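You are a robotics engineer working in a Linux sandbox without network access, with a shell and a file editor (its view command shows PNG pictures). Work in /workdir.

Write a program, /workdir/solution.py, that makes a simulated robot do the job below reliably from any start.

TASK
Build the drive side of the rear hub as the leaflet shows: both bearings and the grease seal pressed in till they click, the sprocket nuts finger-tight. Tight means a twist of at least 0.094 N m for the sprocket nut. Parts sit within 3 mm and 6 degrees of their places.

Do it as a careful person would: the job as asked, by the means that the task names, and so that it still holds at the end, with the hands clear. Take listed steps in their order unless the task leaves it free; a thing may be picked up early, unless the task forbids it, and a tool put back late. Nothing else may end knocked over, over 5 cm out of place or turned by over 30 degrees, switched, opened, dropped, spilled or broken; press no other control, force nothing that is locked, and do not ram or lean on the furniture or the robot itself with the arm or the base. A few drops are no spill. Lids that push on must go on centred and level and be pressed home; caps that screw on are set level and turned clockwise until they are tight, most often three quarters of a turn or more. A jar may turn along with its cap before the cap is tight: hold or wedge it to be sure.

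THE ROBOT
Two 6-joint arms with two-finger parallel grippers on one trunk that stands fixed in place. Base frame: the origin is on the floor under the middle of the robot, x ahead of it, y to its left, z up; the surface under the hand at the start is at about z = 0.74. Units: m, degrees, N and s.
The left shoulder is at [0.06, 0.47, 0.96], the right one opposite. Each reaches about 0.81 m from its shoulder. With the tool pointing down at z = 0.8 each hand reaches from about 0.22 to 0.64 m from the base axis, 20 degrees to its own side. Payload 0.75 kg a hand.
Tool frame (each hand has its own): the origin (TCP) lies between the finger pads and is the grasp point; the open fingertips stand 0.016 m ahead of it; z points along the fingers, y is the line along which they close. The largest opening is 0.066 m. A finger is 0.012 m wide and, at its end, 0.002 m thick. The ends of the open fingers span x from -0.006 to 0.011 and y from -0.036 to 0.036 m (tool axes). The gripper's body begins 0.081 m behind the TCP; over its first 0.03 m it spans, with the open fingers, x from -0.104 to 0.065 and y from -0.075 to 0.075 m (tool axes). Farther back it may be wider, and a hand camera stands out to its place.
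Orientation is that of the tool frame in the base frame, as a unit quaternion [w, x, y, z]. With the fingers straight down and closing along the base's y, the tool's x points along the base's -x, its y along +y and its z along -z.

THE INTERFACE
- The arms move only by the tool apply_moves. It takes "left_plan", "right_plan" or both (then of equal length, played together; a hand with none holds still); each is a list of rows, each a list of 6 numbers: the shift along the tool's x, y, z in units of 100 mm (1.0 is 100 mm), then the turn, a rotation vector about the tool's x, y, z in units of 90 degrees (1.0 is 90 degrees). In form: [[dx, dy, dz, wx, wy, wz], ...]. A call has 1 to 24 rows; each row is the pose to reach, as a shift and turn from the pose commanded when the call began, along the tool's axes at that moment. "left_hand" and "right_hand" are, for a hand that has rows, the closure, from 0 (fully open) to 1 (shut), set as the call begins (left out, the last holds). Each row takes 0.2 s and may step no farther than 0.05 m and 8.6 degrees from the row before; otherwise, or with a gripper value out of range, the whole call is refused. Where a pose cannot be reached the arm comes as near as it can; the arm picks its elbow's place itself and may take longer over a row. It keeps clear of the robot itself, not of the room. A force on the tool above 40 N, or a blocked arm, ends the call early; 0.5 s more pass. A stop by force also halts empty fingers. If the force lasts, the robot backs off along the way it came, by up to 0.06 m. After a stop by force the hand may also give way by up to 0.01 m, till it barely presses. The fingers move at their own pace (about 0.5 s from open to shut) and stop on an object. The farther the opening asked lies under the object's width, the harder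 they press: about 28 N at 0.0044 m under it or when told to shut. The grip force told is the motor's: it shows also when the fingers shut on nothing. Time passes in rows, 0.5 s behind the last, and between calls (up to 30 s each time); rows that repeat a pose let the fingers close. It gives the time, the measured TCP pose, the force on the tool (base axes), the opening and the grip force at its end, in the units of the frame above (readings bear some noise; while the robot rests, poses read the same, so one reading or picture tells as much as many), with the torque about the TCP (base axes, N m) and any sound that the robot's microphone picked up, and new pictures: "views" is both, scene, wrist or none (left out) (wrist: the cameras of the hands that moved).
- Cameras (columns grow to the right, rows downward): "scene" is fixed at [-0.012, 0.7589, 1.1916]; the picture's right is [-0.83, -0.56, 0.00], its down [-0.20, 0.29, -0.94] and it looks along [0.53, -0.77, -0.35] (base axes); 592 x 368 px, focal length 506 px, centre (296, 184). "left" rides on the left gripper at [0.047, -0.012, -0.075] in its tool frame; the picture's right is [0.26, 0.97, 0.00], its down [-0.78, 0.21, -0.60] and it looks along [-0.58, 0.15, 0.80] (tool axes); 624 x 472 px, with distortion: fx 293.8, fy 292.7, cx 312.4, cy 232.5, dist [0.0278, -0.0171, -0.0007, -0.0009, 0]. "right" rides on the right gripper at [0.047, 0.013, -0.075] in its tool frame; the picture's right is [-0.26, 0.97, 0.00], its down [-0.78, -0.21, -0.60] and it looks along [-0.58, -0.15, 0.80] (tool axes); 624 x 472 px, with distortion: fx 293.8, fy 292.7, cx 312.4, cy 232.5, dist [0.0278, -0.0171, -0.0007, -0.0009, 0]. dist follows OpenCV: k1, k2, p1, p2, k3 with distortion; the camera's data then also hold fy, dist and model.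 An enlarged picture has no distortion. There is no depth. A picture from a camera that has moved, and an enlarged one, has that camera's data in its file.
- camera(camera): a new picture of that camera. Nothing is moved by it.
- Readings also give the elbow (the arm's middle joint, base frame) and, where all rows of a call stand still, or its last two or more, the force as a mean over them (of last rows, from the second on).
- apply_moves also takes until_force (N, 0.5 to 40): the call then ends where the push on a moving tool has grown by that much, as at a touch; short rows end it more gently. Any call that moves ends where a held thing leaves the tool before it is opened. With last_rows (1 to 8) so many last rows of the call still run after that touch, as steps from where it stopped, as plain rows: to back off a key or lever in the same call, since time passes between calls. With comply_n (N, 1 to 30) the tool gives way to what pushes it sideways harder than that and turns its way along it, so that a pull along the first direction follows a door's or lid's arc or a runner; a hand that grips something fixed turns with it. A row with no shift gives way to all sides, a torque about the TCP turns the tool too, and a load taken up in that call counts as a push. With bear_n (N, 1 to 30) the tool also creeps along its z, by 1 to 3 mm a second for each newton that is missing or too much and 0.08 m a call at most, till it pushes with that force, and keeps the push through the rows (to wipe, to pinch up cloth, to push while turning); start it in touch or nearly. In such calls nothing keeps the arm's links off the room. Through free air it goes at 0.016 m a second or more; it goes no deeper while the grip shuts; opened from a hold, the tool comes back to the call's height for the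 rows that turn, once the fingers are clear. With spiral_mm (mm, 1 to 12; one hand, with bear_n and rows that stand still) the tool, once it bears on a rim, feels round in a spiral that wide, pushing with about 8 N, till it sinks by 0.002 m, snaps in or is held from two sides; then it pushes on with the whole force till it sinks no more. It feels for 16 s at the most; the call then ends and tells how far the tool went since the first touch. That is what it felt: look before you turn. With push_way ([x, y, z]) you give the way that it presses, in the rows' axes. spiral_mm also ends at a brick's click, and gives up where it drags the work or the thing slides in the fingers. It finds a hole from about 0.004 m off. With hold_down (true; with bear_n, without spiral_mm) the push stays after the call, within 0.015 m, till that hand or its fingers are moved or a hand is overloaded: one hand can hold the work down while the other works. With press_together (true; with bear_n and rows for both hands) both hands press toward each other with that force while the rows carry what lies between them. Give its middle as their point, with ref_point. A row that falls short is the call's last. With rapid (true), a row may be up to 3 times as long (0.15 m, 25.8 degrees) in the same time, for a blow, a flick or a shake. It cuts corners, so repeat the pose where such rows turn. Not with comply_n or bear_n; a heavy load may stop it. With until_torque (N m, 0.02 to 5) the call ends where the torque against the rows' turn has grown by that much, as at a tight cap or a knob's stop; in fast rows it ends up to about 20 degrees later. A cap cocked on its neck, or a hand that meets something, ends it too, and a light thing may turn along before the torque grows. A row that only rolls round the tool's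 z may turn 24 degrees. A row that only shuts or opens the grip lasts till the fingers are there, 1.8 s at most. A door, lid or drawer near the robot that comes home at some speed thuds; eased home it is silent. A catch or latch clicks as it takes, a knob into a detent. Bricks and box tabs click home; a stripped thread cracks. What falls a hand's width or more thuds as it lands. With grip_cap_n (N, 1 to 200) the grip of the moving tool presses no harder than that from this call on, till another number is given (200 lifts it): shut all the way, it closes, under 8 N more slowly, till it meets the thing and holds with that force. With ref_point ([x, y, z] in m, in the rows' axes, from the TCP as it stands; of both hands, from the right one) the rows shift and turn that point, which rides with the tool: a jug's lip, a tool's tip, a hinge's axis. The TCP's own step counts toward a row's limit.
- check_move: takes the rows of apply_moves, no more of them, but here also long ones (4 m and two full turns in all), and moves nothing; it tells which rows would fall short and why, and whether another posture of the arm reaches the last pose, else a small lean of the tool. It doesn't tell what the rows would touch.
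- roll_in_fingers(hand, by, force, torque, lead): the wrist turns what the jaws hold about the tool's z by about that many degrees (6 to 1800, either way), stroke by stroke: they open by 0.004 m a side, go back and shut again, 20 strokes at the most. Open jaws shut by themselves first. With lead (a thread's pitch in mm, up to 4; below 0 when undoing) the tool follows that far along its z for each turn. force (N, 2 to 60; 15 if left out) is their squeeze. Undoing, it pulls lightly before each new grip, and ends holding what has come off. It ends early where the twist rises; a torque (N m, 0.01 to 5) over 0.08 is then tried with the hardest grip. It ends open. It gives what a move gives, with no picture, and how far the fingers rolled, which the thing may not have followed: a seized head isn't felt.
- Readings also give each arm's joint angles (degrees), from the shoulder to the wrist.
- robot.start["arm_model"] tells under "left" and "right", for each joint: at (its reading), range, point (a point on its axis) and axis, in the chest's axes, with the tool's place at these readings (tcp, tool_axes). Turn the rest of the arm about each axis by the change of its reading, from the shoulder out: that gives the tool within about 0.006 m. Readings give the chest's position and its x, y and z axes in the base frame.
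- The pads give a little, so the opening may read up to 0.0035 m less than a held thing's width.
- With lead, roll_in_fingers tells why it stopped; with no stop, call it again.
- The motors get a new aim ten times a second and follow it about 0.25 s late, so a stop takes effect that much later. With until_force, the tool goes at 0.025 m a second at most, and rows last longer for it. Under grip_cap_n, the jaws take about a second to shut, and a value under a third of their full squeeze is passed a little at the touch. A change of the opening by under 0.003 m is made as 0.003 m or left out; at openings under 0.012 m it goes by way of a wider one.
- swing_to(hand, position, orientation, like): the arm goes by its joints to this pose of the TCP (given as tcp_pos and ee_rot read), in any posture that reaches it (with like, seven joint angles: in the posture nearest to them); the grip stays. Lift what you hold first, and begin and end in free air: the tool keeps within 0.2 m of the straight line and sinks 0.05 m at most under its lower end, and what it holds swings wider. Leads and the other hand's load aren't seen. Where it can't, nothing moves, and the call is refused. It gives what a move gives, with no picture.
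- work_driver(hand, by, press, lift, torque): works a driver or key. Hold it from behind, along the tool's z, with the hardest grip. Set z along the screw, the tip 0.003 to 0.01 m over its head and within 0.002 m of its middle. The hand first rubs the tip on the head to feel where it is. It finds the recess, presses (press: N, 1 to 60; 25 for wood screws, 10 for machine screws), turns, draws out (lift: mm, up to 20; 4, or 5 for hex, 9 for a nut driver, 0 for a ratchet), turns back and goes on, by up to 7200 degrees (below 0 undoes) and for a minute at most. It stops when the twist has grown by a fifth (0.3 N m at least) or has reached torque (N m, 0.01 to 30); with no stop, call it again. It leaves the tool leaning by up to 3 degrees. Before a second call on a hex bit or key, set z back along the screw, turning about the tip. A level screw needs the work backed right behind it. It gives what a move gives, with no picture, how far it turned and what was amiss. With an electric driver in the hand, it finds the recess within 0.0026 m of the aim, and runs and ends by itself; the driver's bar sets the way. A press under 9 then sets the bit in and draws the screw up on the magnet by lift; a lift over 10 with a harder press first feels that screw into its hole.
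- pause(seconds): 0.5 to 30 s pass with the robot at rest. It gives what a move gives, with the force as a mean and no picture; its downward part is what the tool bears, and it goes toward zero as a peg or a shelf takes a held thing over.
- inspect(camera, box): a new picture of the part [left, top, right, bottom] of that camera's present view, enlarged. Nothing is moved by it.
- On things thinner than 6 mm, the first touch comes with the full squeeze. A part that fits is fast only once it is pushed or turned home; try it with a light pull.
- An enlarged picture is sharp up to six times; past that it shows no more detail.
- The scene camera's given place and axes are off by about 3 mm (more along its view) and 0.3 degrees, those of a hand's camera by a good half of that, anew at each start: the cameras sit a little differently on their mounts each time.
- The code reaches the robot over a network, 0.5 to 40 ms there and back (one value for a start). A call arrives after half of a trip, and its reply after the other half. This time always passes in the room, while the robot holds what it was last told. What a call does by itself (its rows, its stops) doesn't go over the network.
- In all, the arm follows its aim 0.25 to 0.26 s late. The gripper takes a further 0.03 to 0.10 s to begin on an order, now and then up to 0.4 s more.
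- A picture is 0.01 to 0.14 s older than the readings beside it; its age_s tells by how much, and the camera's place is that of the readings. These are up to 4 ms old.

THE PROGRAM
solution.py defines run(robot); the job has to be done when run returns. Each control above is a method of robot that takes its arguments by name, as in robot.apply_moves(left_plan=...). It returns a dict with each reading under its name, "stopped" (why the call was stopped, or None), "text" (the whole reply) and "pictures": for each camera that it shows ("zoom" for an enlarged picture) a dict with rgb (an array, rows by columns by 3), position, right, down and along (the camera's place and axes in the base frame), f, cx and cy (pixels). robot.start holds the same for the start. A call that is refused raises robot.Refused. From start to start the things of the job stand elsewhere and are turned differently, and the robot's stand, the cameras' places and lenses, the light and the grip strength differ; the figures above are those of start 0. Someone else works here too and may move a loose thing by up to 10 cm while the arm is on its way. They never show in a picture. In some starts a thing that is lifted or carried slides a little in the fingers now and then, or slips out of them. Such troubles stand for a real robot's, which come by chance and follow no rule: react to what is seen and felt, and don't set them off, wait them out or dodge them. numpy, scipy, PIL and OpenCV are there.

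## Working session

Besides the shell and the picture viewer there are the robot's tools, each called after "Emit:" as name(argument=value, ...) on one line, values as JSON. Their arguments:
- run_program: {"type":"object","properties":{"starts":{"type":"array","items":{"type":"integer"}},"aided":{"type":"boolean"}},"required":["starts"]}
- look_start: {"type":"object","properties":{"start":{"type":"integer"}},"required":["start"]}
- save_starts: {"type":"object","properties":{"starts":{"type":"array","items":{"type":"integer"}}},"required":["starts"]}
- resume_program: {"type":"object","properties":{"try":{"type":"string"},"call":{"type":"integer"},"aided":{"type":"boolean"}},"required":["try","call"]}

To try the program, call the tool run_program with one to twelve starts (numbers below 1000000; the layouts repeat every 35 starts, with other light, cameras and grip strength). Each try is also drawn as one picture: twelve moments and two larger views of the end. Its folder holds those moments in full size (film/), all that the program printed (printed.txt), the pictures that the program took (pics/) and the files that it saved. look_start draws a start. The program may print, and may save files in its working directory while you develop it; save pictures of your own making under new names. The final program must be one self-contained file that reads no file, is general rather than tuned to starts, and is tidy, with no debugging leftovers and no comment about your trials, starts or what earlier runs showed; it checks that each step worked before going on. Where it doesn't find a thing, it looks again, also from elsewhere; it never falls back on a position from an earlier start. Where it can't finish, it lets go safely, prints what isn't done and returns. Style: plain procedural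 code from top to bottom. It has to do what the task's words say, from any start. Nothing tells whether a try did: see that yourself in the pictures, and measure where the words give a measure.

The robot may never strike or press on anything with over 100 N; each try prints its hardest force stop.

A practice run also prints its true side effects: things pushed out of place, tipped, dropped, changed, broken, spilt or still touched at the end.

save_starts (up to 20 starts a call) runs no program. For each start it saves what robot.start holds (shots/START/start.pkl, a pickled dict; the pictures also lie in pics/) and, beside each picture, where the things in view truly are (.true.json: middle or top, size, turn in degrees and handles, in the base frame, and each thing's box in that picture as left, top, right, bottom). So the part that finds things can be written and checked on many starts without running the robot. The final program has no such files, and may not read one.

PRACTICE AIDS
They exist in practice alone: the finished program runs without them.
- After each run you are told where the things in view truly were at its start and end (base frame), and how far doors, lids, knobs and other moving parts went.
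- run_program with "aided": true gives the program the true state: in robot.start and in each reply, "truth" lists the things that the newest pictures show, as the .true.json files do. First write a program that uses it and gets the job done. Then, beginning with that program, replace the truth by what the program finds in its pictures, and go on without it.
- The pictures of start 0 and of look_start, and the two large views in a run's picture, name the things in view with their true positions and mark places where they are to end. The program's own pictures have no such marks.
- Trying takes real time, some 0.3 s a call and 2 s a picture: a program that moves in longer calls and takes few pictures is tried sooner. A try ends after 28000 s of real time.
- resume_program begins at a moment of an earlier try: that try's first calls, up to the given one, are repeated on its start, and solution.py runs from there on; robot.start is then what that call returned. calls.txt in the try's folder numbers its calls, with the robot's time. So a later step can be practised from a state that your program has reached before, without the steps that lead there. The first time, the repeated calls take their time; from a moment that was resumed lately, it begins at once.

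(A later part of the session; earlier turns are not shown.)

```bash
cd /workdir; wc -l src/*.py; cat src/10_geometry.py src/20_shapes.py src/40_vision.py
```

```text
  101 src/10_geometry.py
  183 src/20_shapes.py
   43 src/30_hand_shape.py
  189 src/40_vision.py
   82 src/45_parts.py
   79 src/50_arm.py
  217 src/60_motion.py
  168 src/70_looking.py
  178 src/72_finding.py
  186 src/75_planning.py
  273 src/80_handling.py
  117 src/85_nuts.py
   94 src/90_job.py
 1910 total
import itertools
import math
from types import SimpleNamespace

import cv2
import numpy as np
from scipy.spatial import KDTree
from scipy.spatial.transform import Rotation

MM = 0.001
DEG = math.pi / 180
UP = np.array([0.0, 0.0, 1.0])
ORIGIN = np.eye(4)


# ---------------------------------------------------------------- poses (4 x 4 matrices)

def unit(v):
    v = np.asarray(v, float)
    return v / (np.linalg.norm(v, axis=-1, keepdims=True) + 1e-12)


def turn(vector):
    return cv2.Rodrigues(np.array(vector, float))[0]


def spin(axis, angles):
    """Rotation matrices about the y (1) or z (2) axis, for any array of angles."""
    i, j = (2, 0) if axis == 1 else (0, 1)
    result = np.zeros(np.shape(angles) + (3, 3))
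    result[..., axis, axis] = 1
    result[..., i, i] = result[..., j, j] = np.cos(angles)
    result[..., j, i] = np.sin(angles)
    result[..., i, j] = -result[..., j, i]
    return result


def turn_vector(rotation):
    return Rotation.from_matrix(rotation).as_rotvec()


def pose_of(position=(0, 0, 0), rotation=None):
    pose = np.eye(4)
    pose[:3, 3] = position
    if rotation is not None:
        pose[:3, :3] = rotation
    return pose


def inverse(pose):
    return pose_of(-pose[:3, :3].T @ pose[:3, 3], pose[:3, :3].T)


def carry(pose, points):
    return np.asarray(points) @ pose[:3, :3].T + pose[:3, 3]


def shifted(pose, shift):
    return pose_of(pose[:3, 3] + shift, pose[:3, :3])


def nudged(pose, step):
    """The pose shifted by step[:3] and turned about its own origin by step[3:], in outer axes."""
    return pose_of(pose[:3, 3] + step[:3], turn(step[3:]) @ pose[:3, :3])


def step_between(start, end):
    return np.r_[end[:3, 3] - start[:3, 3], turn_vector(end[:3, :3] @ start[:3, :3].T)]


def turn_onto(a, b):
    """The smallest rotation that takes direction a to direction b."""
    axis = np.cross(a, b)
    if np.linalg.norm(axis) < 1e-9:
        axis = np.cross(a, [0.6, 0.8, 0.1])
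    return turn(unit(axis) * angle_between(a, b))


def angle_between(a, b):
    return math.atan2(np.linalg.norm(np.cross(a, b)), float(np.dot(a, b)))


def wrapped(angle, period=2 * math.pi):
    return (angle + period / 2) % period - period / 2


def heading(angle):
    return np.array([math.cos(angle), math.sin(angle), 0.0])


def bearing_of(vector):
    return math.atan2(vector[1], vector[0])


def cross_matrix(v):
    return np.array([[0, -v[2], v[1]], [v[2], 0, -v[0]], [-v[1], v[0], 0]])


def lever(offset):
    """Takes a shift and turn about one point to the same motion about another that lies `offset` away."""
    return np.block([[np.eye(3), -cross_matrix(offset)], [np.zeros((3, 3)), np.eye(3)]])


# ---------------------------------------------------------------- solids, given in millimetres

def lathe(profile, x=0.0, y=0.0, paint="grey"):
    """A solid of revolution; the (radius, height) corners run counter-clockwise."""
    corners = np.array(profile, float) * MM
    ahead = np.roll(corners, -1, 0)
    normals = unit((ahead - corners)[:, ::-1] * [1, -1])
    centre = np.array([x, y, 0.0]) * MM
    points, tangents, outward = [], [], []
    for (radius, height), normal in zip(corners, unit(normals + np.roll(normals, 1, 0))):
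        if radius > 0:
            angles = np.linspace(0, 2 * math.pi, 20 if radius < 5 * MM else 48 if radius < 15 * MM else 96, endpoint=False)
            radial = np.c_[np.cos(angles), np.sin(angles), 0 * angles]
            points.append(centre + radius * radial + height * UP)
            tangents.append(np.cross(UP, radial))
            outward.append(normal[0] * radial + normal[1] * UP)
    return SimpleNamespace(round=True, corners=corners, ahead=ahead, normals=normals, centre=centre, paint=paint,
                           points=np.vstack(points), tangents=np.vstack(tangents), outward=np.vstack(outward), cord=0.0)


def cord_ring(radius, cord, paint):
    """A ring of round cord, which shows no edges but its silhouette."""
    solid = lathe(polygon(cord, 6, 30 * DEG, (radius, cord)), paint=paint)
    solid.cord, solid.radius = cord * MM, radius * MM
    return solid


def prism(outline, bottom, top, paint="grey", spacing=2.0, bevel=0.0, holes=()):
    """An upright prism with bevelled top edges; the (x, y) corners of each loop run counter-clockwise."""
    loops = [np.array(outline, float) * MM] + [np.array(hole, float)[::-1] * MM for hole in holes]
    corners, ahead, behind = (np.vstack([np.roll(loop, k, 0) for loop in loops]) for k in (0, -1, 1))
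    normals, before = (unit(side[:, ::-1] * [1, -1]) for side in (ahead - corners, corners - behind))
    bottom, top, bevel = bottom * MM, top * MM, bevel * MM
    inset = corners - bevel * (normals + before) / (1 + (normals * before).sum(1, keepdims=True))
    lines = []
    for k, (a, b, normal) in enumerate(zip(corners, ahead, normals)):
        lines.append((np.r_[a, top - bevel], np.r_[b, top - bevel], np.r_[normal, 1]))
        lines.append((np.r_[a, bottom], np.r_[b, bottom], np.r_[normal, 0.5]))
        if bevel:
            lines.append((np.r_[inset[k], top], np.r_[inset[(k + 1) % len(inset)], top], UP))
        if normal @ before[k] < 0.8 and top - bottom > 7 * MM:
            lines.append((np.r_[a, bottom], np.r_[a, top - bevel], np.r_[normal + before[k], 0]))
    points, tangents, outward = line_samples(lines, spacing * MM)
    return SimpleNamespace(round=False, corners=corners, ahead=ahead, normals=normals, bottom=bottom, top=top,
                           bevel=bevel, paint=paint, points=points, tangents=tangents, outward=outward, cord=0.0)


def line_samples(lines, spacing):
    points, tangents, outward = [np.zeros((0, 3))], [np.zeros((0, 3))], [np.zeros((0, 3))]
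    for a, b, normal in lines:
        count = max(1, round(float(np.linalg.norm(b - a)) / spacing))
        points.append(a + (np.arange(count)[:, None] + 0.5) / count * (b - a))
        tangents.append(np.tile(unit(b - a), (count, 1)))
        outward.append(np.tile(unit(normal), (count, 1)))
    return np.vstack(points), np.vstack(tangents), np.vstack(outward)


def ring_profile(inner, outer, bottom, top, inner_chamfer, outer_chamfer):
    a, b = inner_chamfer, outer_chamfer
    return [(inner + a, bottom), (outer - b, bottom), (outer, bottom + b), (outer, top - b), (outer - b, top),
            (inner + a, top), (inner, top - a), (inner, bottom + a)]


def rectangle(x0, x1, y0, y1, angle=0.0):
    return np.array([(x0, y0), (x1, y0), (x1, y1), (x0, y1)]) @ turn(UP * angle)[:2, :2].T


def polygon(radius, count, angle=0.0, middle=(0, 0)):
    return [(radius * heading(angle + k * 2 * math.pi / count))[:2] + middle for k in range(count)]


def flank_lines(solid, eye):
    """Where the walls of a solid of revolution turn away from an eye."""
    eye = eye - solid.centre
    distance, towards = math.hypot(eye[0], eye[1]) + 1e-9, bearing_of(eye)
    lines = []
    for a, b, (n_r, n_z) in zip(solid.corners, solid.ahead, solid.normals):
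        if abs(n_r) > 0.5 and a[0] > 0 and abs(b[1] - a[1]) > 2.5 * MM:
            cosine = (a[0] - n_z / n_r * (eye[2] - a[1])) / distance
            if n_r > 0 and abs(cosine) < 1:
                for side in (-1, 1):
                    radial = heading(towards + side * math.acos(cosine))
                    lines.append((solid.centre + a[0] * radial + a[1] * UP, solid.centre + b[0] * radial + b[1] * UP,
                                  n_r * radial + n_z * UP))
    return lines


def edges_of(solid, eye):
    """Points, directions and outward normals of the edges and silhouettes of a solid for an eye."""
    if solid.cord:
        radial = spin(2, np.arange(0, 360, 3) * DEG)[:, :, 0]
        core, tangents = solid.radius * radial + solid.cord * UP, np.cross(UP, radial)
        outward = unit(np.cross(tangents, eye - core))
        return [(core + side * solid.cord * outward, tangents, side * outward) for side in (-1, 1)]
    flanks = [line_samples(flank_lines(solid, eye), 1.2 * MM)] if solid.round else []
    return [(solid.points, solid.tangents, solid.outward)] + flanks


def first_hit(solid, starts, ways):
    """For each ray start + t * way the least t > 0 at which it meets the solid's skin, or infinity."""
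    a, b = solid.corners, solid.ahead
    z0, dz = starts[:, 2:], ways[:, 2:] + 1e-12
    with np.errstate(divide="ignore", invalid="ignore"):
        if solid.round:
            flat, way = starts[:, :2] - solid.centre[:2], ways[:, :2]
            pp, pw, ww = ((u * v).sum(1, keepdims=True) for u, v in ((flat, flat), (flat, way), (way, way)))
            level = np.abs(b[:, 1] - a[:, 1]) < 1e-9
            t = (a[level, 1] - z0) / dz
            radius = np.sqrt(pp + 2 * pw * t + ww * t * t)
            hits = [np.where((radius - a[level, 0]) * (radius - b[level, 0]) <= 0, t, np.inf)]
            wall = ~level & (a[:, 0] + b[:, 0] > 0)
            a, b = a[wall], b[wall]
            slope = (b[:, 0] - a[:, 0]) / (b[:, 1] - a[:, 1])
            r0, dr = a[:, 0] + slope * (z0 - a[:, 1]), slope * dz
            qa, qb, qc = ww - dr * dr, pw - r0 * dr, pp - r0 * r0
            root = np.sqrt(qb * qb - qa * qc)
            for t in ((-qb - root) / qa, (-qb + root) / qa):
                height = z0 + t * dz
                hits.append(np.where((height - a[:, 1]) * (height - b[:, 1]) <= 0, t, np.inf))
        else:
            side, top = b - a, solid.top - solid.bevel
            dx, dy = a[:, 0] - starts[:, :1], a[:, 1] - starts[:, 1:2]
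            cross = ways[:, :1] * side[:, 1] - ways[:, 1:2] * side[:, 0]
            t = (dx * side[:, 1] - dy * side[:, 0]) / cross
            along = (dx * ways[:, 1:2] - dy * ways[:, :1]) / cross
            crossing = (along >= 0) & (along < 1)
            height = z0 + t * dz
            hits = [np.where(crossing & (height >= solid.bottom) & (height <= top), t, np.inf)]
            for level in (solid.bottom, top):
                cap = (level - z0) / dz
                hits.append(np.where((crossing & (t > cap)).sum(1, keepdims=True) % 2 == 1, cap, np.inf))
        hits = np.hstack(hits)
        return np.where(hits > 0, hits, np.inf).min(1)


def polygon_distance(solid, flat):
    """Signed distance of plane points to a solid's section."""
    a, side = solid.corners, solid.ahead - solid.corners
    dx, dy = flat[:, :1] - a[:, 0], flat[:, 1:] - a[:, 1]
    along = np.clip((dx * side[:, 0] + dy * side[:, 1]) / ((side ** 2).sum(1) + 1e-18), 0, 1)
    squares = (dx - along * side[:, 0]) ** 2 + (dy - along * side[:, 1]) ** 2
    crossings = ((dy >= 0) != (dy >= side[:, 1])) & ((dx * side[:, 1] - dy * side[:, 0]) * side[:, 1] < 0)
    skin = (a[:, 0] + solid.ahead[:, 0] > 0) | (not solid.round)
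    return np.sqrt(squares[:, skin].min(1)) * (1 - 2 * (crossings.sum(1) % 2))


def distance_to(solid, points):
    if solid.round:
        return polygon_distance(solid, np.c_[np.hypot(*(points - solid.centre).T[:2]), points[:, 2]])
    aside = polygon_distance(solid, points[:, :2])
    above = np.maximum(solid.bottom - points[:, 2], points[:, 2] - solid.top)
    return np.hypot(np.maximum(aside, 0), np.maximum(above, 0)) + np.minimum(np.maximum(aside, above), 0)


def clearance(clouds, radii, bodies, enough):
    """For each cloud of balls its least distance to the bodies (solids and a pose each), up to `enough`."""
    count, size = clouds.shape[:2]
    least = np.full(count, enough)
    points, radii = clouds.reshape(-1, 3), np.tile(radii, count)
    order = np.argsort(points[:, 2] - radii)
    points, radii, owners = points[order], radii[order], order // size
    feet, reach = points[:, 2] - radii, radii + enough
    for solids, pose in bodies:
        for solid in solids:
            hull = carry(pose, solid.points)
            low, high = hull.min(0), hull.max(0)
            near = np.arange(np.searchsorted(feet, high[2] + enough))
            for axis in (1, 0):
                near = near[np.abs(points[near, axis] - (low + high)[axis] / 2) < (high - low)[axis] / 2 + reach[near]]
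            if len(near):
                np.minimum.at(least, owners[near], distance_to(solid, carry(inverse(pose), points[near])) - radii[near])
    return least


def hidden_by(solids, points, eye):
    """Which points an eye cannot see for these solids (all in the solids' frame)."""
    hidden = np.zeros(len(points), bool)
    for solid in solids:
        rest = np.flatnonzero(~hidden)
        hidden[rest] = first_hit(solid, points[rest], eye - points[rest]) < 1
    return hidden


# ---------------------------------------------------------------- pictures and the fitting of outlines

def view_of(picture):
    """A picture with its optics; `pose` is the camera's (x right, y down, z along) in the base frame."""
    axes = Rotation.from_matrix(np.array([picture["right"], picture["down"], picture["along"]]).T).as_matrix()
    rgb = np.asarray(picture["rgb"])
    return SimpleNamespace(rgb=rgb, tone=np.sqrt(rgb.astype(np.float32) / 255 + 0.01), fields={}, blind=None,
                           pose=pose_of(picture["position"], axes), size=np.array(rgb.shape[1::-1]),
                           focal=np.array([picture["f"], picture.get("fy", picture["f"])], float),
                           centre=np.array([picture["cx"], picture["cy"]], float) - PIXEL_MIDDLE,
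                           lens=np.array(picture.get("dist", np.zeros(5)), float))


PIXEL_MIDDLE = 0.5


def pixels_of(view, points):
    """Pixels of points in the base frame; those behind the camera land far outside of the picture."""
    local = (np.asarray(points) - view.pose[:3, 3]) @ view.pose[:3, :3]
    flat = np.clip(local[..., :2] / np.maximum(local[..., 2:], 1e-4), -50, 50)
    if view.lens.any():
        k1, k2, p1, p2 = view.lens[:4]
        x, y = flat[..., :1], flat[..., 1:]
        rr = np.minimum(x * x + y * y, 2.5)
        flat = flat * (1 + k1 * rr + k2 * rr * rr) + np.concatenate(
            [2 * p1 * x * y + p2 * (rr + 2 * x * x), p1 * (rr + 2 * y * y) + 2 * p2 * x * y], -1)
    return flat * view.focal + view.centre


def rays_of(view, pixels):
    flat = (np.asarray(pixels, float).reshape(-1, 2) - view.centre) / view.focal
    if view.lens.any():
        flat = cv2.undistortPoints(flat[:, None], np.eye(3), view.lens)[:, 0]
    return unit(np.c_[flat, np.ones(len(flat))]) @ view.pose[:3, :3].T


def on_level(view, pixels, height):
    rays = rays_of(view, pixels)
    return view.pose[:3, 3] + rays * (height - view.pose[2, 3]) / np.minimum(rays[:, 2:], -1e-3)


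def sample(image, pixels):
    pixels = np.asarray(pixels, np.float32)
    flat = pixels.reshape(-1, 2)
    padded = np.vstack([flat, np.zeros((-len(flat) % 512 + 512, 2), np.float32)]).reshape(-1, 512, 2)
    values = cv2.remap(image, padded, None, cv2.INTER_LINEAR, borderMode=cv2.BORDER_REPLICATE)
    return values.reshape((-1,) + image.shape[2:])[:len(flat)].reshape(pixels.shape[:-1] + image.shape[2:])


def in_sight(view, pixels):
    inside = np.all((pixels > 3) & (pixels < view.size - 4), -1)
    if view.blind is not None:
        at = np.clip(pixels, 0, view.size - 1).astype(int)
        inside &= view.blind[at[..., 1], at[..., 0]] == 0
    return inside


def edge_field(view, blur):
    """Per pixel the direction of the edge there as a doubled angle, of a length near 1 on clear edges."""
    if blur not in view.fields:
        smooth = cv2.GaussianBlur(view.tone, (0, 0), 0.8)
        gx, gy = (cv2.Sobel(smooth, cv2.CV_32F, *order, scale=1 / 8) for order in ((1, 0), (0, 1)))
        power = (gx * gx + gy * gy).mean(2)
        floor = max(12 * float(np.quantile(power[::4, ::4], 0.3)), 0.006 ** 2)
        field = np.dstack([(gx * gx - gy * gy).mean(2), (2 * gx * gy).mean(2)]) / (power + floor)[..., None]
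        view.fields[blur] = cv2.GaussianBlur(field, (0, 0), blur) if blur else field
    return view.fields[blur]


def outline(view, solids, pose, screens=(), most=700):
    """Points (in the body's frame) and directions of the edges of a body that a view should show."""
    eye = carry(inverse(pose), view.pose[:3, 3])
    points, tangents, outward = map(np.vstack, zip(*[edges for solid in solids for edges in edges_of(solid, eye)]))
    keep = np.flatnonzero(in_sight(view, pixels_of(view, carry(pose, points))))
    keep = keep[np.linspace(0, len(keep) - 1, min(len(keep), 3 * most)).astype(int)]
    probes = points + 0.15 * MM * outward
    keep = keep[~hidden_by(solids, probes[keep], eye)]
    for others, their_pose in screens:
        relative = inverse(their_pose) @ pose
        keep = keep[~hidden_by(others, carry(relative, probes[keep]), carry(relative, eye))]
    return points[keep], tangents[keep]


def drawn(view, points, tangents, pose):
    """Pixels of outline points and the unit normals to the outline there."""
    pixels = pixels_of(view, carry(pose, points))
    along = unit(pixels_of(view, carry(pose, points + 0.05 * MM * tangents)) - pixels)
    return pixels, along[:, ::-1] * [1, -1]


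def agreement(view, pixels, normals, blur=0):
    """Per outline point, how well the picture has an edge of that direction there (-1 to 1)."""
    doubled = np.stack([normals[..., 0] ** 2 - normals[..., 1] ** 2, 2 * normals[..., 0] * normals[..., 1]], -1)
    return (sample(edge_field(view, blur), pixels) * doubled).sum(-1) * in_sight(view, pixels)


def best_shift(view, pixels, normals, reach):
    """The shift in the picture, up to `reach` pixels, that lays an outline best on the edges."""
    every = max(1, len(pixels) // 250)
    pixels, normals = pixels[::every], normals[::every]
    stride = max(1.0, reach / 16)
    steps = np.arange(-reach, reach + 0.1, stride)
    shifts = np.stack(np.meshgrid(steps, steps), -1).reshape(-1, 2)
    scores = agreement(view, pixels + shifts[:, None], normals, 1 if stride < 2 else 2).mean(1)
    return shifts[scores.argmax()]


def edges_across(view, pixels, normals, reach):
    """Offsets along each normal of the picture's edges within `reach` pixels, and their weights."""
    offsets = np.arange(-reach - 2, reach + 2.1, 0.5)
    line = pixels[:, None] + offsets[:, None] * normals[:, None]
    side = normals[:, None, ::-1] * [1, -1]
    tones = sum(sample(view.tone, line + k * side) for k in (-1, 0, 1)) / 3
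    slope = np.linalg.norm(tones[:, 3:] - tones[:, :-3] + tones[:, 2:-1] - tones[:, 1:-2], axis=2)
    before, here, after = slope[:, :-2], slope[:, 1:-1], slope[:, 2:]
    where = offsets[2:-3] + 0.25 + 0.25 * (after - before) / np.maximum(2 * here - before - after, 1e-9)
    peak = (here > before) & (here >= after)
    where = np.where(peak, where, 0)
    clarity = agreement(view, pixels[:, None] + where[..., None] * normals[:, None], normals[:, None])
    return where, peak * np.clip(clarity, 0, 1) ** 2 * np.minimum(here / 0.12, 1) ** 0.5


def pixel_slopes(view, points, normals, origin):
    """How far outline points move along their normals per shift and turn (about origin) of the body."""
    base = pixels_of(view, points)
    slopes = np.stack([((pixels_of(view, points + 1e-5 * axis) - base) * normals).sum(1) / 1e-5
                       for axis in np.eye(3)], 1)
    return np.c_[slopes, np.cross(points - origin, slopes)]


def firmness(shift, tilt, axes=ORIGIN[:3, :3], pivot=(0, 0, 0)):
    """The information matrix of a pose known to these standard deviations, along the given axes and about a
    pivot that lies so far from its origin."""
    both = lever(pivot).T @ np.kron(np.eye(2), axes)
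    return both @ np.diag(1 / np.r_[np.ones(3) * shift, np.ones(3) * tilt] ** 2) @ both.T


def fit(view, solids, pose, firm, screens=(), search=0, reaches=(9, 6, 4, 3)):
    """Lay a body's outline on the edges of a view, held to the expected pose with the information `firm`. The
    result has the pose, the share of the outline that met an edge, its count of points, its information, and as
    its evidence the length of outline that met an edge less that which didn't."""
    expected = pose
    result = SimpleNamespace(pose=pose, share=0.0, count=0, firm=np.zeros((6, 6)), evidence=-1.0)
    for reach in ((0,) if search else ()) + tuple(reaches):
        points, tangents = outline(view, solids, pose, screens)
        if len(points) < 12:
            return result
        pixels, normals = drawn(view, points, tangents, pose)
        slopes = pixel_slopes(view, carry(pose, points), normals, pose[:3, 3])
        if not reach:
            shift = best_shift(view, pixels, normals, search)
            pose = nudged(pose, np.linalg.solve(slopes.T @ slopes + 0.05 * firm, slopes.T @ (normals @ shift)))
            continue
        where, weight = edges_across(view, pixels, normals, reach)
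        trust, step, pull = min(1.0, 60 / len(slopes)), np.zeros(6), step_between(pose, expected)
        for width in np.geomspace(reach / 2.2, max(0.7, reach / 6), 8):
            miss = where - (slopes @ step)[:, None]
            vote = weight * np.exp(-0.5 * (miss / width) ** 2)
            vote /= vote.sum(1, keepdims=True) + 0.15
            seen = slopes.T * vote.sum(1) @ slopes * trust / width ** 2
            step = np.linalg.solve(seen + firm, slopes.T @ (vote * where).sum(1) * trust / width ** 2 + firm @ pull)
        pose = nudged(pose, step)
        met = (weight * (np.abs(where - (slopes @ step)[:, None]) < 1.3)).max(1) > 0.1
        result = SimpleNamespace(pose=pose, share=float(met.mean()), count=len(met), firm=seen, evidence=-1.0)
    flat = pixels * np.linalg.norm(pose[:3, 3] - view.pose[:3, 3]) / view.focal
    lengths = np.minimum(KDTree(flat).query(flat, 3)[0][:, 1:].mean(1), 4 * MM)
    result.evidence = float(lengths @ np.where(met, 1, -1))
    return result


def best_fit(view, solids, poses, firm_for, screens=(), search=12, tries=3, detail=50):
    """The best of the fits that start from the most promising of many poses."""
    starts, steps = [], np.linspace(-search, search, 2 * math.ceil(search / 4) + 1)
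    shifts = np.stack(np.meshgrid(steps, steps), -1).reshape(-1, 1, 2)
    for pose in poses:
        points, tangents = outline(view, solids, pose, most=detail)
        score, shift = -1.0, np.zeros(3)
        if len(points) >= 12:
            pixels, normals = drawn(view, points, tangents, pose)
            scores = agreement(view, pixels + shifts, normals, 2).mean(1)
            middle = carry(pose, points).mean(0)
            moved = on_level(view, pixels_of(view, middle) + shifts[scores.argmax()], middle[2])[0]
            score, shift = scores.max(), moved - middle
        starts.append((score, shifted(pose, shift)))
    fits = [fit(view, solids, pose, firm_for(pose), screens)
            for _, pose in sorted(starts, key=lambda start: -start[0])[:tries]]
    return max(fits, key=lambda found: found.evidence)
```

```bash
cd /workdir; cat src/45_parts.py src/72_finding.py; cat dev/det1.py
```

```text
# ---------------------------------------------------------------- the hub, its tray and the parts

HUB = [lathe([(0, 50), (6, 50), (6, 127.5), (4.5, 129), (0, 129)]),
       lathe([(10.3, 19.5), (75, 19.5), (75, 22.5), (62.5, 22.5), (62.5, 53), (75, 53), (75, 56), (65, 56), (65, 83.3),
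              (64.3, 84), (60.1, 84), (58.9, 82.8), (58.9, 61), (29, 61), (29, 79), (28, 80), (23, 80), (23, 85.4),
              (22.3, 86.1), (19.7, 86.1), (18.7, 85.1), (18.7, 74), (11.3, 74), (10.3, 73)]),
       prism(rectangle(-95, 95, -85, 85), 0, 9.7, "blue", spacing=4.1)]
HUB += [prism(rectangle(27, 61, -3.05, 3.05, (45 + 90 * k) * DEG), 61, 81, spacing=2.3, bevel=1.5) for k in range(4)]
SLAB = [prism(rectangle(-189.8, 119.8, -389.9, 389.9), -9, 0, spacing=3.1)]
TRAY = [prism(rectangle(-189.8, 119.8, y, y + 11.5), 0, 19.3, spacing=3.1) for y in (378.4, -389.9)]
TRAY += [lathe([(0, 0), (25.5, 0), (25.5, 14.2), (22.5, 14.2), (22.5, 16), (0, 16)], 70, 300)]
PROPS = [lathe([(31, 0), (48, 0), (48, 9.8), (31, 9.8)], -107, -270)]
TABLE = -9 * MM
TABLE_EDGE = -232 * MM
STUDS = [50 * heading(k * 90 * DEG)[:2] for k in range(4)]
RUBBER_HALF = np.array([(-13.55, 3.6), (14, 3.6), (11.9, 15.9), (7.4, 27.1), (0, 37.9), (-13.55, 24.8)])
TEETH = [(radius * heading((k + share) * 2 * math.pi / 34))[:2] for k in range(34)
         for share, radius in ((-0.08, 72.2), (0.08, 72.2), (0.3, 65.5), (0.5, 64.5), (0.7, 65.5))]


def bearing_solids(inner, outer, shield, paint):
    return [lathe([(inner + 0.7, 0), (shield[0], 0), (shield[1], 0), (outer - 0.8, 0), (outer, 0.8), (outer, 11.2),
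                   (outer - 0.8, 12), (shield[1], 12), (shield[0], 12), (inner + 0.7, 12), (inner, 11.3), (inner, 0.7)],
                  paint=paint)]


def kind_of(solids, mass, spots=((0, 0),), top=None, folds=0, flips=False):
    """`spots` are places on a part's top for a fingertip to push on, and `folds` is the number of turns about its
    axis that leave it the same, 0 for a round one."""
    points = np.vstack([solid.points for solid in solids])
    skin = points[np.unique(np.round(points / (2.5 * MM)), axis=0, return_index=True)[1]]
    height, radius = points[:, 2].max(), np.hypot(*points.T[:2]).max()
    return SimpleNamespace(solids=solids, mass=mass, folds=folds, flips=flips, skin=skin, height=height, radius=radius,
                           reach=math.hypot(radius, height / 2),
                           spots=np.c_[np.array(spots) * MM, np.full(len(spots), top * MM if top else height)])


KINDS = {
    "hub": kind_of(HUB, 1.0, folds=1),
    "tube": kind_of([lathe(ring_profile(6.2, 9.75, 0, 46.5, 1, 0.8), paint="black")], 0.06, polygon(8.3, 12), flips=True),
    "hub bearing": kind_of(bearing_solids(6.15, 18.5, (9, 15.65), "red"), 0.06, polygon(14, 12), flips=True),
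    "rubber": kind_of([prism(RUBBER_HALF, 1.1, 20, "black", 1.4, 1.15),
                       prism(RUBBER_HALF[::-1] * [1, -1], 1.1, 20, "black", 1.4, 1.15),
                       prism(rectangle(-12.2, 12.6, -3.6, 3.6), 0, 4.6, "black")], 0.03,
                      [(x, side * y) for x, y in ((-8, 11), (7, 10), (-8, 22), (2, 25)) for side in (-1, 1)], folds=1),
    "O-ring": kind_of([cord_ring(25, 1.5, "green")], 0.002, polygon(25.5, 16), flips=True),
    "sleeve": kind_of([lathe([(6.65, 0), (11.2, 0), (11.5, 0.3), (11.5, 2.5), (8.3, 2.5), (8.3, 13.7), (7.5, 14.5),
                              (6.65, 14.5), (6.25, 14.1), (6.25, 0.4)], paint="brass")], 0.015, polygon(7.6, 12)),
    "carrier": kind_of([lathe([(16, 17.3), (62.5, 17.3), (62.5, 20.6), (61.5, 21.6), (26.9, 21.6), (26.9, 38.2),
                               (26.4, 38.7), (20.2, 38.7), (20.2, 19.7), (16, 19.7)])]
                       + [lathe([(0, 21.6), (3.8, 21.6), (3.8, 39.2), (3, 40), (0, 40)], *stud, "black") for stud in STUDS]
                       + [prism(rectangle(32, 57, -3, 3, k * 90 * DEG), 0, 17.3, spacing=4) for k in range(4)], 0.25,
                       polygon(50, 8, 22.5 * DEG), 21.6, folds=4),
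    "carrier bearing": kind_of(bearing_solids(8.55, 20, (11.2, 17.35), "blue"), 0.065, polygon(14.5, 12), flips=True),
    "seal": kind_of([lathe(ring_profile(12.4, 20, 0, 7.7, 1.2, 0.4), paint="brown")], 0.008, polygon(16.5, 12), flips=True),
    "collar": kind_of([lathe(ring_profile(6.2, 12, 0, 20, 1, 1))], 0.05, polygon(9.3, 12), flips=True),
    "sprocket": kind_of([prism(TEETH, 0, 5.9, spacing=3.7, holes=[polygon(27.7, 40)] + [
        polygon(4.4, 12, middle=stud) for stud in STUDS] + [
        polygon(11.3, 24, middle=49 * heading((45 + k * 90) * DEG)[:2]) for k in range(4)])], 0.3,
                        polygon(58, 8, 20 * DEG), folds=2),
    "nut": kind_of([lathe([(4.3, 0), (8.15, 0), (8.15, 1.2), (4.3, 1.2)], paint="brass"),
                    prism(polygon(7.5, 6), 1.2, 10, "brass", 0.9, holes=[polygon(4.3, 20)])], 0.008, folds=6),
    "driver": kind_of([lathe([(0, 0), (18, 0), (18, 51), (21, 51), (21, 60), (19, 62), (0, 62)], paint="yellow")], 0.08),
}


def middle_of(kind, pose):
    return carry(pose, UP * KINDS[kind].height / 2)


def obstacles(*ignored):
    return [(TRAY + PROPS, ORIGIN)] + [(KINDS[thing.kind].solids, thing.pose) for thing in cell.things
                                       if not any(thing is other for other in ignored)]


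def floor_under(points, margin=0.0):
    """The height of the tray or the table under each point."""
    corners = SLAB[0].corners
    inside = (points[..., :2] > corners.min(0) - margin) & (points[..., :2] < corners.max(0) + margin)
    return np.where(inside.all(-1), 0.0, TABLE)


# ---------------------------------------------------------------- finding the loose parts

# Per paint: weights on the logarithms of red, green and blue that make it stand out, by how much it has to, and
# the parts that it may belong to.
PAINTS = {"red": ((1, -1, 0), 0.17, ("hub bearing", "seal")),
          "yellow": ((0.5, 0.5, -1), 0.3, ("nut", "sleeve", "driver")),
          "blue": ((-1, 0, 1), 0.16, ("carrier bearing", "collar")),
          "green": ((-1, 1, 0), 0.12, ("O-ring",)),
          "dark": ((-1 / 3,) * 3, 0.22, ("rubber", "tube", "collar")),
          "bright": ((1 / 3,) * 3, 0.2, ("collar",))}
# The angles about their y axis by which parts may have fallen over.
FALLS = {"tube": (90,), "collar": (90,), "sleeve": (106, 180), "nut": (100.6, 180), "rubber": (-90, 180)}
PATCHES = [np.array([x, y, 0]) for k, y in enumerate((0.35, 0.175, 0, -0.175, -0.36))
           for x in (-0.175, -0.025, 0.125)[::1 - 2 * (k % 2)]]


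def tints_of(view, pixels):
    return np.log(sample(view.rgb, pixels).astype(np.float32) + 8)


def blobs_in(view, centre, reach, keenness):
    """Small patches of colour within reach of a point on the tray, as (paint, place), strongest first."""
    steps = np.arange(-reach - 50 * MM, reach + 50 * MM, MM)
    ground = centre + np.stack(np.meshgrid(steps, steps, [0], indexing="ij"), -1)[:, :, 0]
    pixels = pixels_of(view, ground)
    tints, seen = cv2.GaussianBlur(tints_of(view, pixels), (0, 0), 0.8), in_sight(view, pixels)
    wanted = seen & (np.abs(ground - centre).max(-1) < reach) & (ground[..., 0] > TABLE_EDGE - 10 * MM)
    blobs = []
    for paint, (weights, least, _) in PAINTS.items():
        tint = tints @ np.float32(weights)
        plain = np.max([cv2.morphologyEx(tint, cv2.MORPH_OPEN, np.ones(size)) for size in ((47, 47), (1, 95), (95, 1))], 0)
        strength = cv2.GaussianBlur((tint - plain) * seen, (0, 0), 3.5) * keenness / least
        peaks = wanted & (strength > 1) & (strength == cv2.dilate(strength, np.ones((21, 21))))
        blobs += [(value, paint, place) for value, place in zip(strength[peaks], ground[peaks])]
    return [blob[1:] for blob in sorted(blobs, key=lambda blob: -blob[0])]


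def covered(bodies, points, eye):
    """Which points an eye cannot see for these bodies."""
    return np.any([hidden_by(solids, carry(inverse(pose), points), carry(inverse(pose), eye))
                   for solids, pose in bodies], 0)


def has_its_paint(view, name, pose):
    """Whether a part that lay so would stand out from its surroundings in its own colour."""
    kind, middle, eye = KINDS[name], middle_of(name, pose), view.pose[:3, 3]
    paints = [paint for paint, (_, _, names) in PAINTS.items() if name in names]
    if len(paints) != 1:
        return True
    steps = np.linspace(-1, 1, 40) * (kind.reach + 4 * MM)
    points = middle + np.stack(np.meshgrid(steps, steps, [0.0]), -1).reshape(-1, 3) @ view.pose[:3, :3].T
    points = points[in_sight(view, pixels_of(view, points)) & ~covered(obstacles()[1:], points, eye)]
    own = covered([(kind.solids, pose)], 2 * points - eye, eye)
    weights, least, _ = PAINTS[paints[0]]
    tint = tints_of(view, pixels_of(view, points)) @ weights
    return own.sum() > 20 and not own.all() and tint[own].mean() - np.median(tint[~own]) > least


def ground_under(points):
    """The height of the table, the tray or the work under each point; their very edges don't count."""
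    ground = floor_under(points, -1.5 * MM)
    for solids, pose in [(TRAY + PROPS, ORIGIN)] + [(KINDS[thing.kind].solids, thing.pose) for thing in cell.things
                                                    if thing.placed]:
        for solid in solids:
            hull = carry(pose, solid.points)[:, :2]
            near = np.flatnonzero(np.all((points[:, :2] > hull.min(0)) & (points[:, :2] < hull.max(0)), 1))
            if len(near):
                above = carry(inverse(pose), points[near] * [1, 1, 0] + UP)
                ground[near] = np.maximum(ground[near], 1 - first_hit(solid, above, np.tile(-pose[2, :3], (len(near), 1))))
    return ground


def grounded(view, name, pose):
    """Slide a part along the line of sight to where it rests on what is under it."""
    ray = middle_of(name, pose) - view.pose[:3, 3]
    points = carry(pose, KINDS[name].skin)
    points = points[:, None] + np.array([[1, 1, 0], [-1, -1, 0], [1, -1, 0], [-1, 1, 0]]) * MM
    gaps = points[:, 0, 2] - ground_under(points.reshape(-1, 3)).reshape(-1, 4).min(1)
    return shifted(pose, -ray / ray[2] * gaps.min())


def lies_of(name, fine):
    """The rotations in which a part can lie on a flat top, for each side that it can lie on."""
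    kind = KINDS[name]
    upright = spin(2, np.arange(0, 360 / kind.folds, fine) * DEG if kind.folds else [0.0])
    anyhow = spin(2, np.arange(0, 180 if kind.flips else 360, fine) * DEG)
    return [upright] + [(upright if fall == 180 else anyhow) @ spin(1, fall * DEG) @ spin(2, 30 * DEG * (name == "nut"))
                        for fall in FALLS.get(name, ())]


def recognise(view, name, place, doubt):
    """The best fit of a part that rests at the height of a place, its middle within `doubt` of the sight line to it."""
    kind, screens, eye = KINDS[name], obstacles(), view.pose[:3, 3]
    scale = view.focal[0] / np.linalg.norm(place - eye)

    def best_of(rotations, towards, reach, tilt):
        poses = []
        for rotation in rotations:
            height = -((kind.skin - UP * kind.height / 2) @ rotation[2]).min()
            middle = on_level(view, pixels_of(view, towards), place[2] + height)[0]
            poses.append(pose_of(middle, rotation) @ pose_of(-UP * kind.height / 2))

        def firm_for(pose):
            return firmness(np.array([8, 8, 4]) * MM, np.array([tilt, tilt, 12]) * DEG,
                            pivot=middle_of(name, pose) - pose[:3, 3])
        return best_fit(view, kind.solids, poses, firm_for, screens, reach * scale, 2, 50 if reach > 5 * MM else 150)

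    fine = 12 if name in FALLS or doubt > 5 * MM else 3
    found = max((best_of(lies, place, doubt, 1) for lies in lies_of(name, fine)), key=lambda each: each.evidence)
    if 0.3 < found.share < 0.92 and kind.reach < 50 * MM:
        leans = [spin(1, lean * DEG) @ upright for upright in lies_of(name, 20)[0] for lean in (-40, -20, 0, 20, 40)]
        leaning = best_of(leans, middle_of(name, found.pose), 5 * MM, 12)
        found = leaning if leaning.evidence > found.evidence + 0.15 * abs(found.evidence) else found
    found.kind, found.pose, found.placed = name, grounded(view, name, found.pose), False
    if found.count < 40 or not has_its_paint(view, name, found.pose):
        found.share, found.evidence = 0.0, -1.0
    return found


def overlaps(thing, others):
    """Whether a part would take up the room of one of some others."""
    points = carry(thing.pose, KINDS[thing.kind].skin)
    return any(np.linalg.norm(middle_of(thing.kind, thing.pose) - middle_of(other.kind, other.pose)) < 8 * MM
               or min(distance_to(solid, carry(inverse(other.pose), points)).min()
                      for solid in KINDS[other.kind].solids) < -3 * MM for other in others)


def missing():
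    """The kinds of which not every part is known."""
    return [name for name in KINDS if sum(thing.kind == name for thing in cell.things) < {"rubber": 4, "nut": 4}.get(name, 1)]


def sight_onto(view, place):
    """Where the line of sight to a place meets the table, the tray or a known thing, and whether it is a thing."""
    eye = view.pose[:3, 3]
    way = on_level(view, pixels_of(view, place), floor_under(place))[0] - eye
    hits = [first_hit(solid, carry(inverse(pose), eye[None]), (way @ pose[:3, :3])[None])[0]
            for solids, pose in obstacles() for solid in solids]
    return eye + way * min(1.0, *hits), min(hits[len(TRAY + PROPS):]) < 1


def search_patch(arm, centre, hopes, keenness):
    """Add to the hopes what looks like a missing part round a point. A keen search also looks on top of things."""
    view = look(arm, centre, 0.125)
    hunches = [(("sprocket", "carrier"), centre + UP * lift * MM, 90 * MM) for lift in (10, 0)]
    hunches += [(PAINTS[paint][2], place, 0.0) for paint, place in blobs_in(view, centre, 0.1, keenness)]
    for names, place, doubt in hunches:
        if not doubt:
            sure = [(KINDS[hope.kind].solids, hope.pose) for hope in hopes if hope.share > 0.85]
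            place, on_thing = sight_onto(view, place)
            if on_thing and keenness == 1 or sure and covered(sure, place[None], view.pose[:3, 3])[0]:
                continue
        fits = [recognise(view, name, place, doubt or 0.9 * KINDS[name].reach) for name in names if name in missing()]
        rough = max(fits, key=lambda found: found.evidence, default=None)
        if not rough or rough.share < 0.45 or overlaps(rough, cell.things + [hope for hope in hopes if hope.share > 0.85]):
            continue
        middle, reach = middle_of(rough.kind, rough.pose), KINDS[rough.kind].reach
        close = look(arm, middle, reach + 12 * MM)
        under = on_level(close, pixels_of(close, middle), carry(rough.pose, KINDS[rough.kind].skin)[:, 2].min())[0]
        rivals = [name for name in set(KINDS) - {"hub"} if name in names or 0.7 < KINDS[name].reach / reach < 1.4]
        found = max((recognise(close, name, under, 4 * MM) for name in sorted(rivals)), key=lambda each: each.evidence)
        LOGD(rough, found, close)
        if found.share > 0.62 and not overlaps(found, cell.things):
            certain = found.share > 0.8 and reach > 50 * MM and found.kind in missing()
            (cell.things if certain else hopes).append(found)


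def adopt(hopes, least):
    """Take the likeliest of the hopes for the missing parts."""
    distinct = []
    for hope in sorted(hopes, key=lambda each: -each.evidence):
        if not overlaps(hope, distinct + cell.things):
            distinct.append(hope)
    for hope in sorted(distinct, key=lambda each: -each.share):
        if hope.share > least and hope.kind in missing():
            cell.things.append(hope)
from tp import *
def run_layout(s):
    run=RUNS[s]; T,H=pickle.load(open(run+'/truth.pkl','rb')); cell.hub=SimpleNamespace(kind='hub',pose=ORIGIN,placed=True); cell.things=[cell.hub]
    Z=[loadw(f[:-4]) for f in sorted(glob.glob(run+'/z*.png'))]; log=[]; hopes=[]; t0=time.process_time()
    for f in sorted(glob.glob(run+'/sv*.png')):
        v=loadw(f[:-4]); k=int(f[-6:-4])
        def look(arm,c,r):
            if r==.125: return v
            for z in Z:
                if np.linalg.norm(z.c-c)<.012 and r<.06 and z.sv==k: return z
            u=pixels_of(v,c); sc=min(6,236/(r*v.focal[0]/np.linalg.norm(c-v.pose[:3,3]))); sc=min(sc,2)
            if sc<1: return v
            w=SimpleNamespace(**vars(v)); M=np.array([[sc,0,312-sc*u[0]],[0,sc,236-sc*u[1]]]); w.rgb=cv2.warpAffine(v.rgb,M,(624,472),flags=cv2.INTER_CUBIC,borderMode=cv2.BORDER_REPLICATE)
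            w.tone=np.sqrt(w.rgb.astype(np.float32)/255+.01); w.fields={}; w.focal=v.focal*sc; w.centre=v.centre*sc+M[:,2]; w.blind=1-cv2.erode(cv2.warpAffine(1-v.blind,M,(624,472)),np.ones((5,5))); return w
        dv.look=look; dv.LOGD=lambda ro,fo,cl: log.append((fo.kind,fo,cl))
        search_patch(None,v.c,hopes,1)
    adopt(hopes,.62)
    out=[]; left=list(T); ims=[]
    for th in cell.things[1:]:
        m=middle_of(th.kind,th.pose); c=[t for t in left if NAMES[t['name']]==th.kind]; d=[np.linalg.norm(np.array(t['centre'])-H-m) for t in c]
        n,fo,cl=[l for l in log if l[1].pose is th.pose][0]; tl=angle_between(th.pose[:3,2],UP)/DEG; bad=fo.share<.8
        if d and min(d)<.015:
            t=c[int(np.argmin(d))]; left.remove(t); e=abs(tl-t['tilt']) if not KINDS[th.kind].flips else min(abs(tl-t['tilt']),abs(180-tl-t['tilt']))
            if min(d)>.004 or e>4 or bad: out.append(f"{th.kind} sh{fo.share:.2f} d{r1(m-np.array(t['centre'])+H)} tilt {tl:.0f}/{t['tilt']}"); bad=True
        elif th.kind!='driver' and (th.kind!='nut' or bad): out.append(f'EXTRA {th.kind} sh{fo.share:.2f} {r1(m)} t{tl:.0f}'); bad=True
        if bad: ims.append((f'{s} {th.kind}',overlay(cl,[(KINDS[th.kind].solids,fo.pose)])))
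    for t in left:
        c=np.array(t['centre'])-H; out.append(f"MISSED {NAMES[t['name']]} {r1(c)} t{t['tilt']} "+str([(n,round(fo.share,2)) for n,fo,cl in log if np.linalg.norm(middle_of(n,fo.pose)-c)<.02]))
    out+=[f'WANT {k}' for k in missing()]
    print(s,f'{time.process_time()-t0:.0f}s',len(log),'zooms |',' | '.join(out),flush=True); return ims
if __name__=='__main__':
    import multiprocessing as mp
    cv2.setNumThreads(1)
    R=mp.Pool(2).map(run_layout,[int(a) for a in sys.argv[1:]] or sorted(RUNS),1); ims=[]
    for n,i in sum(R,[])[:20]: i=cv2.resize(i,(390,295),interpolation=cv2.INTER_AREA); cv2.putText(i,n,(3,12),0,0.45,(255,255,0),1); ims.append(i)
    if ims: mont(ims,4,'/workdir/pics/m.png')
```

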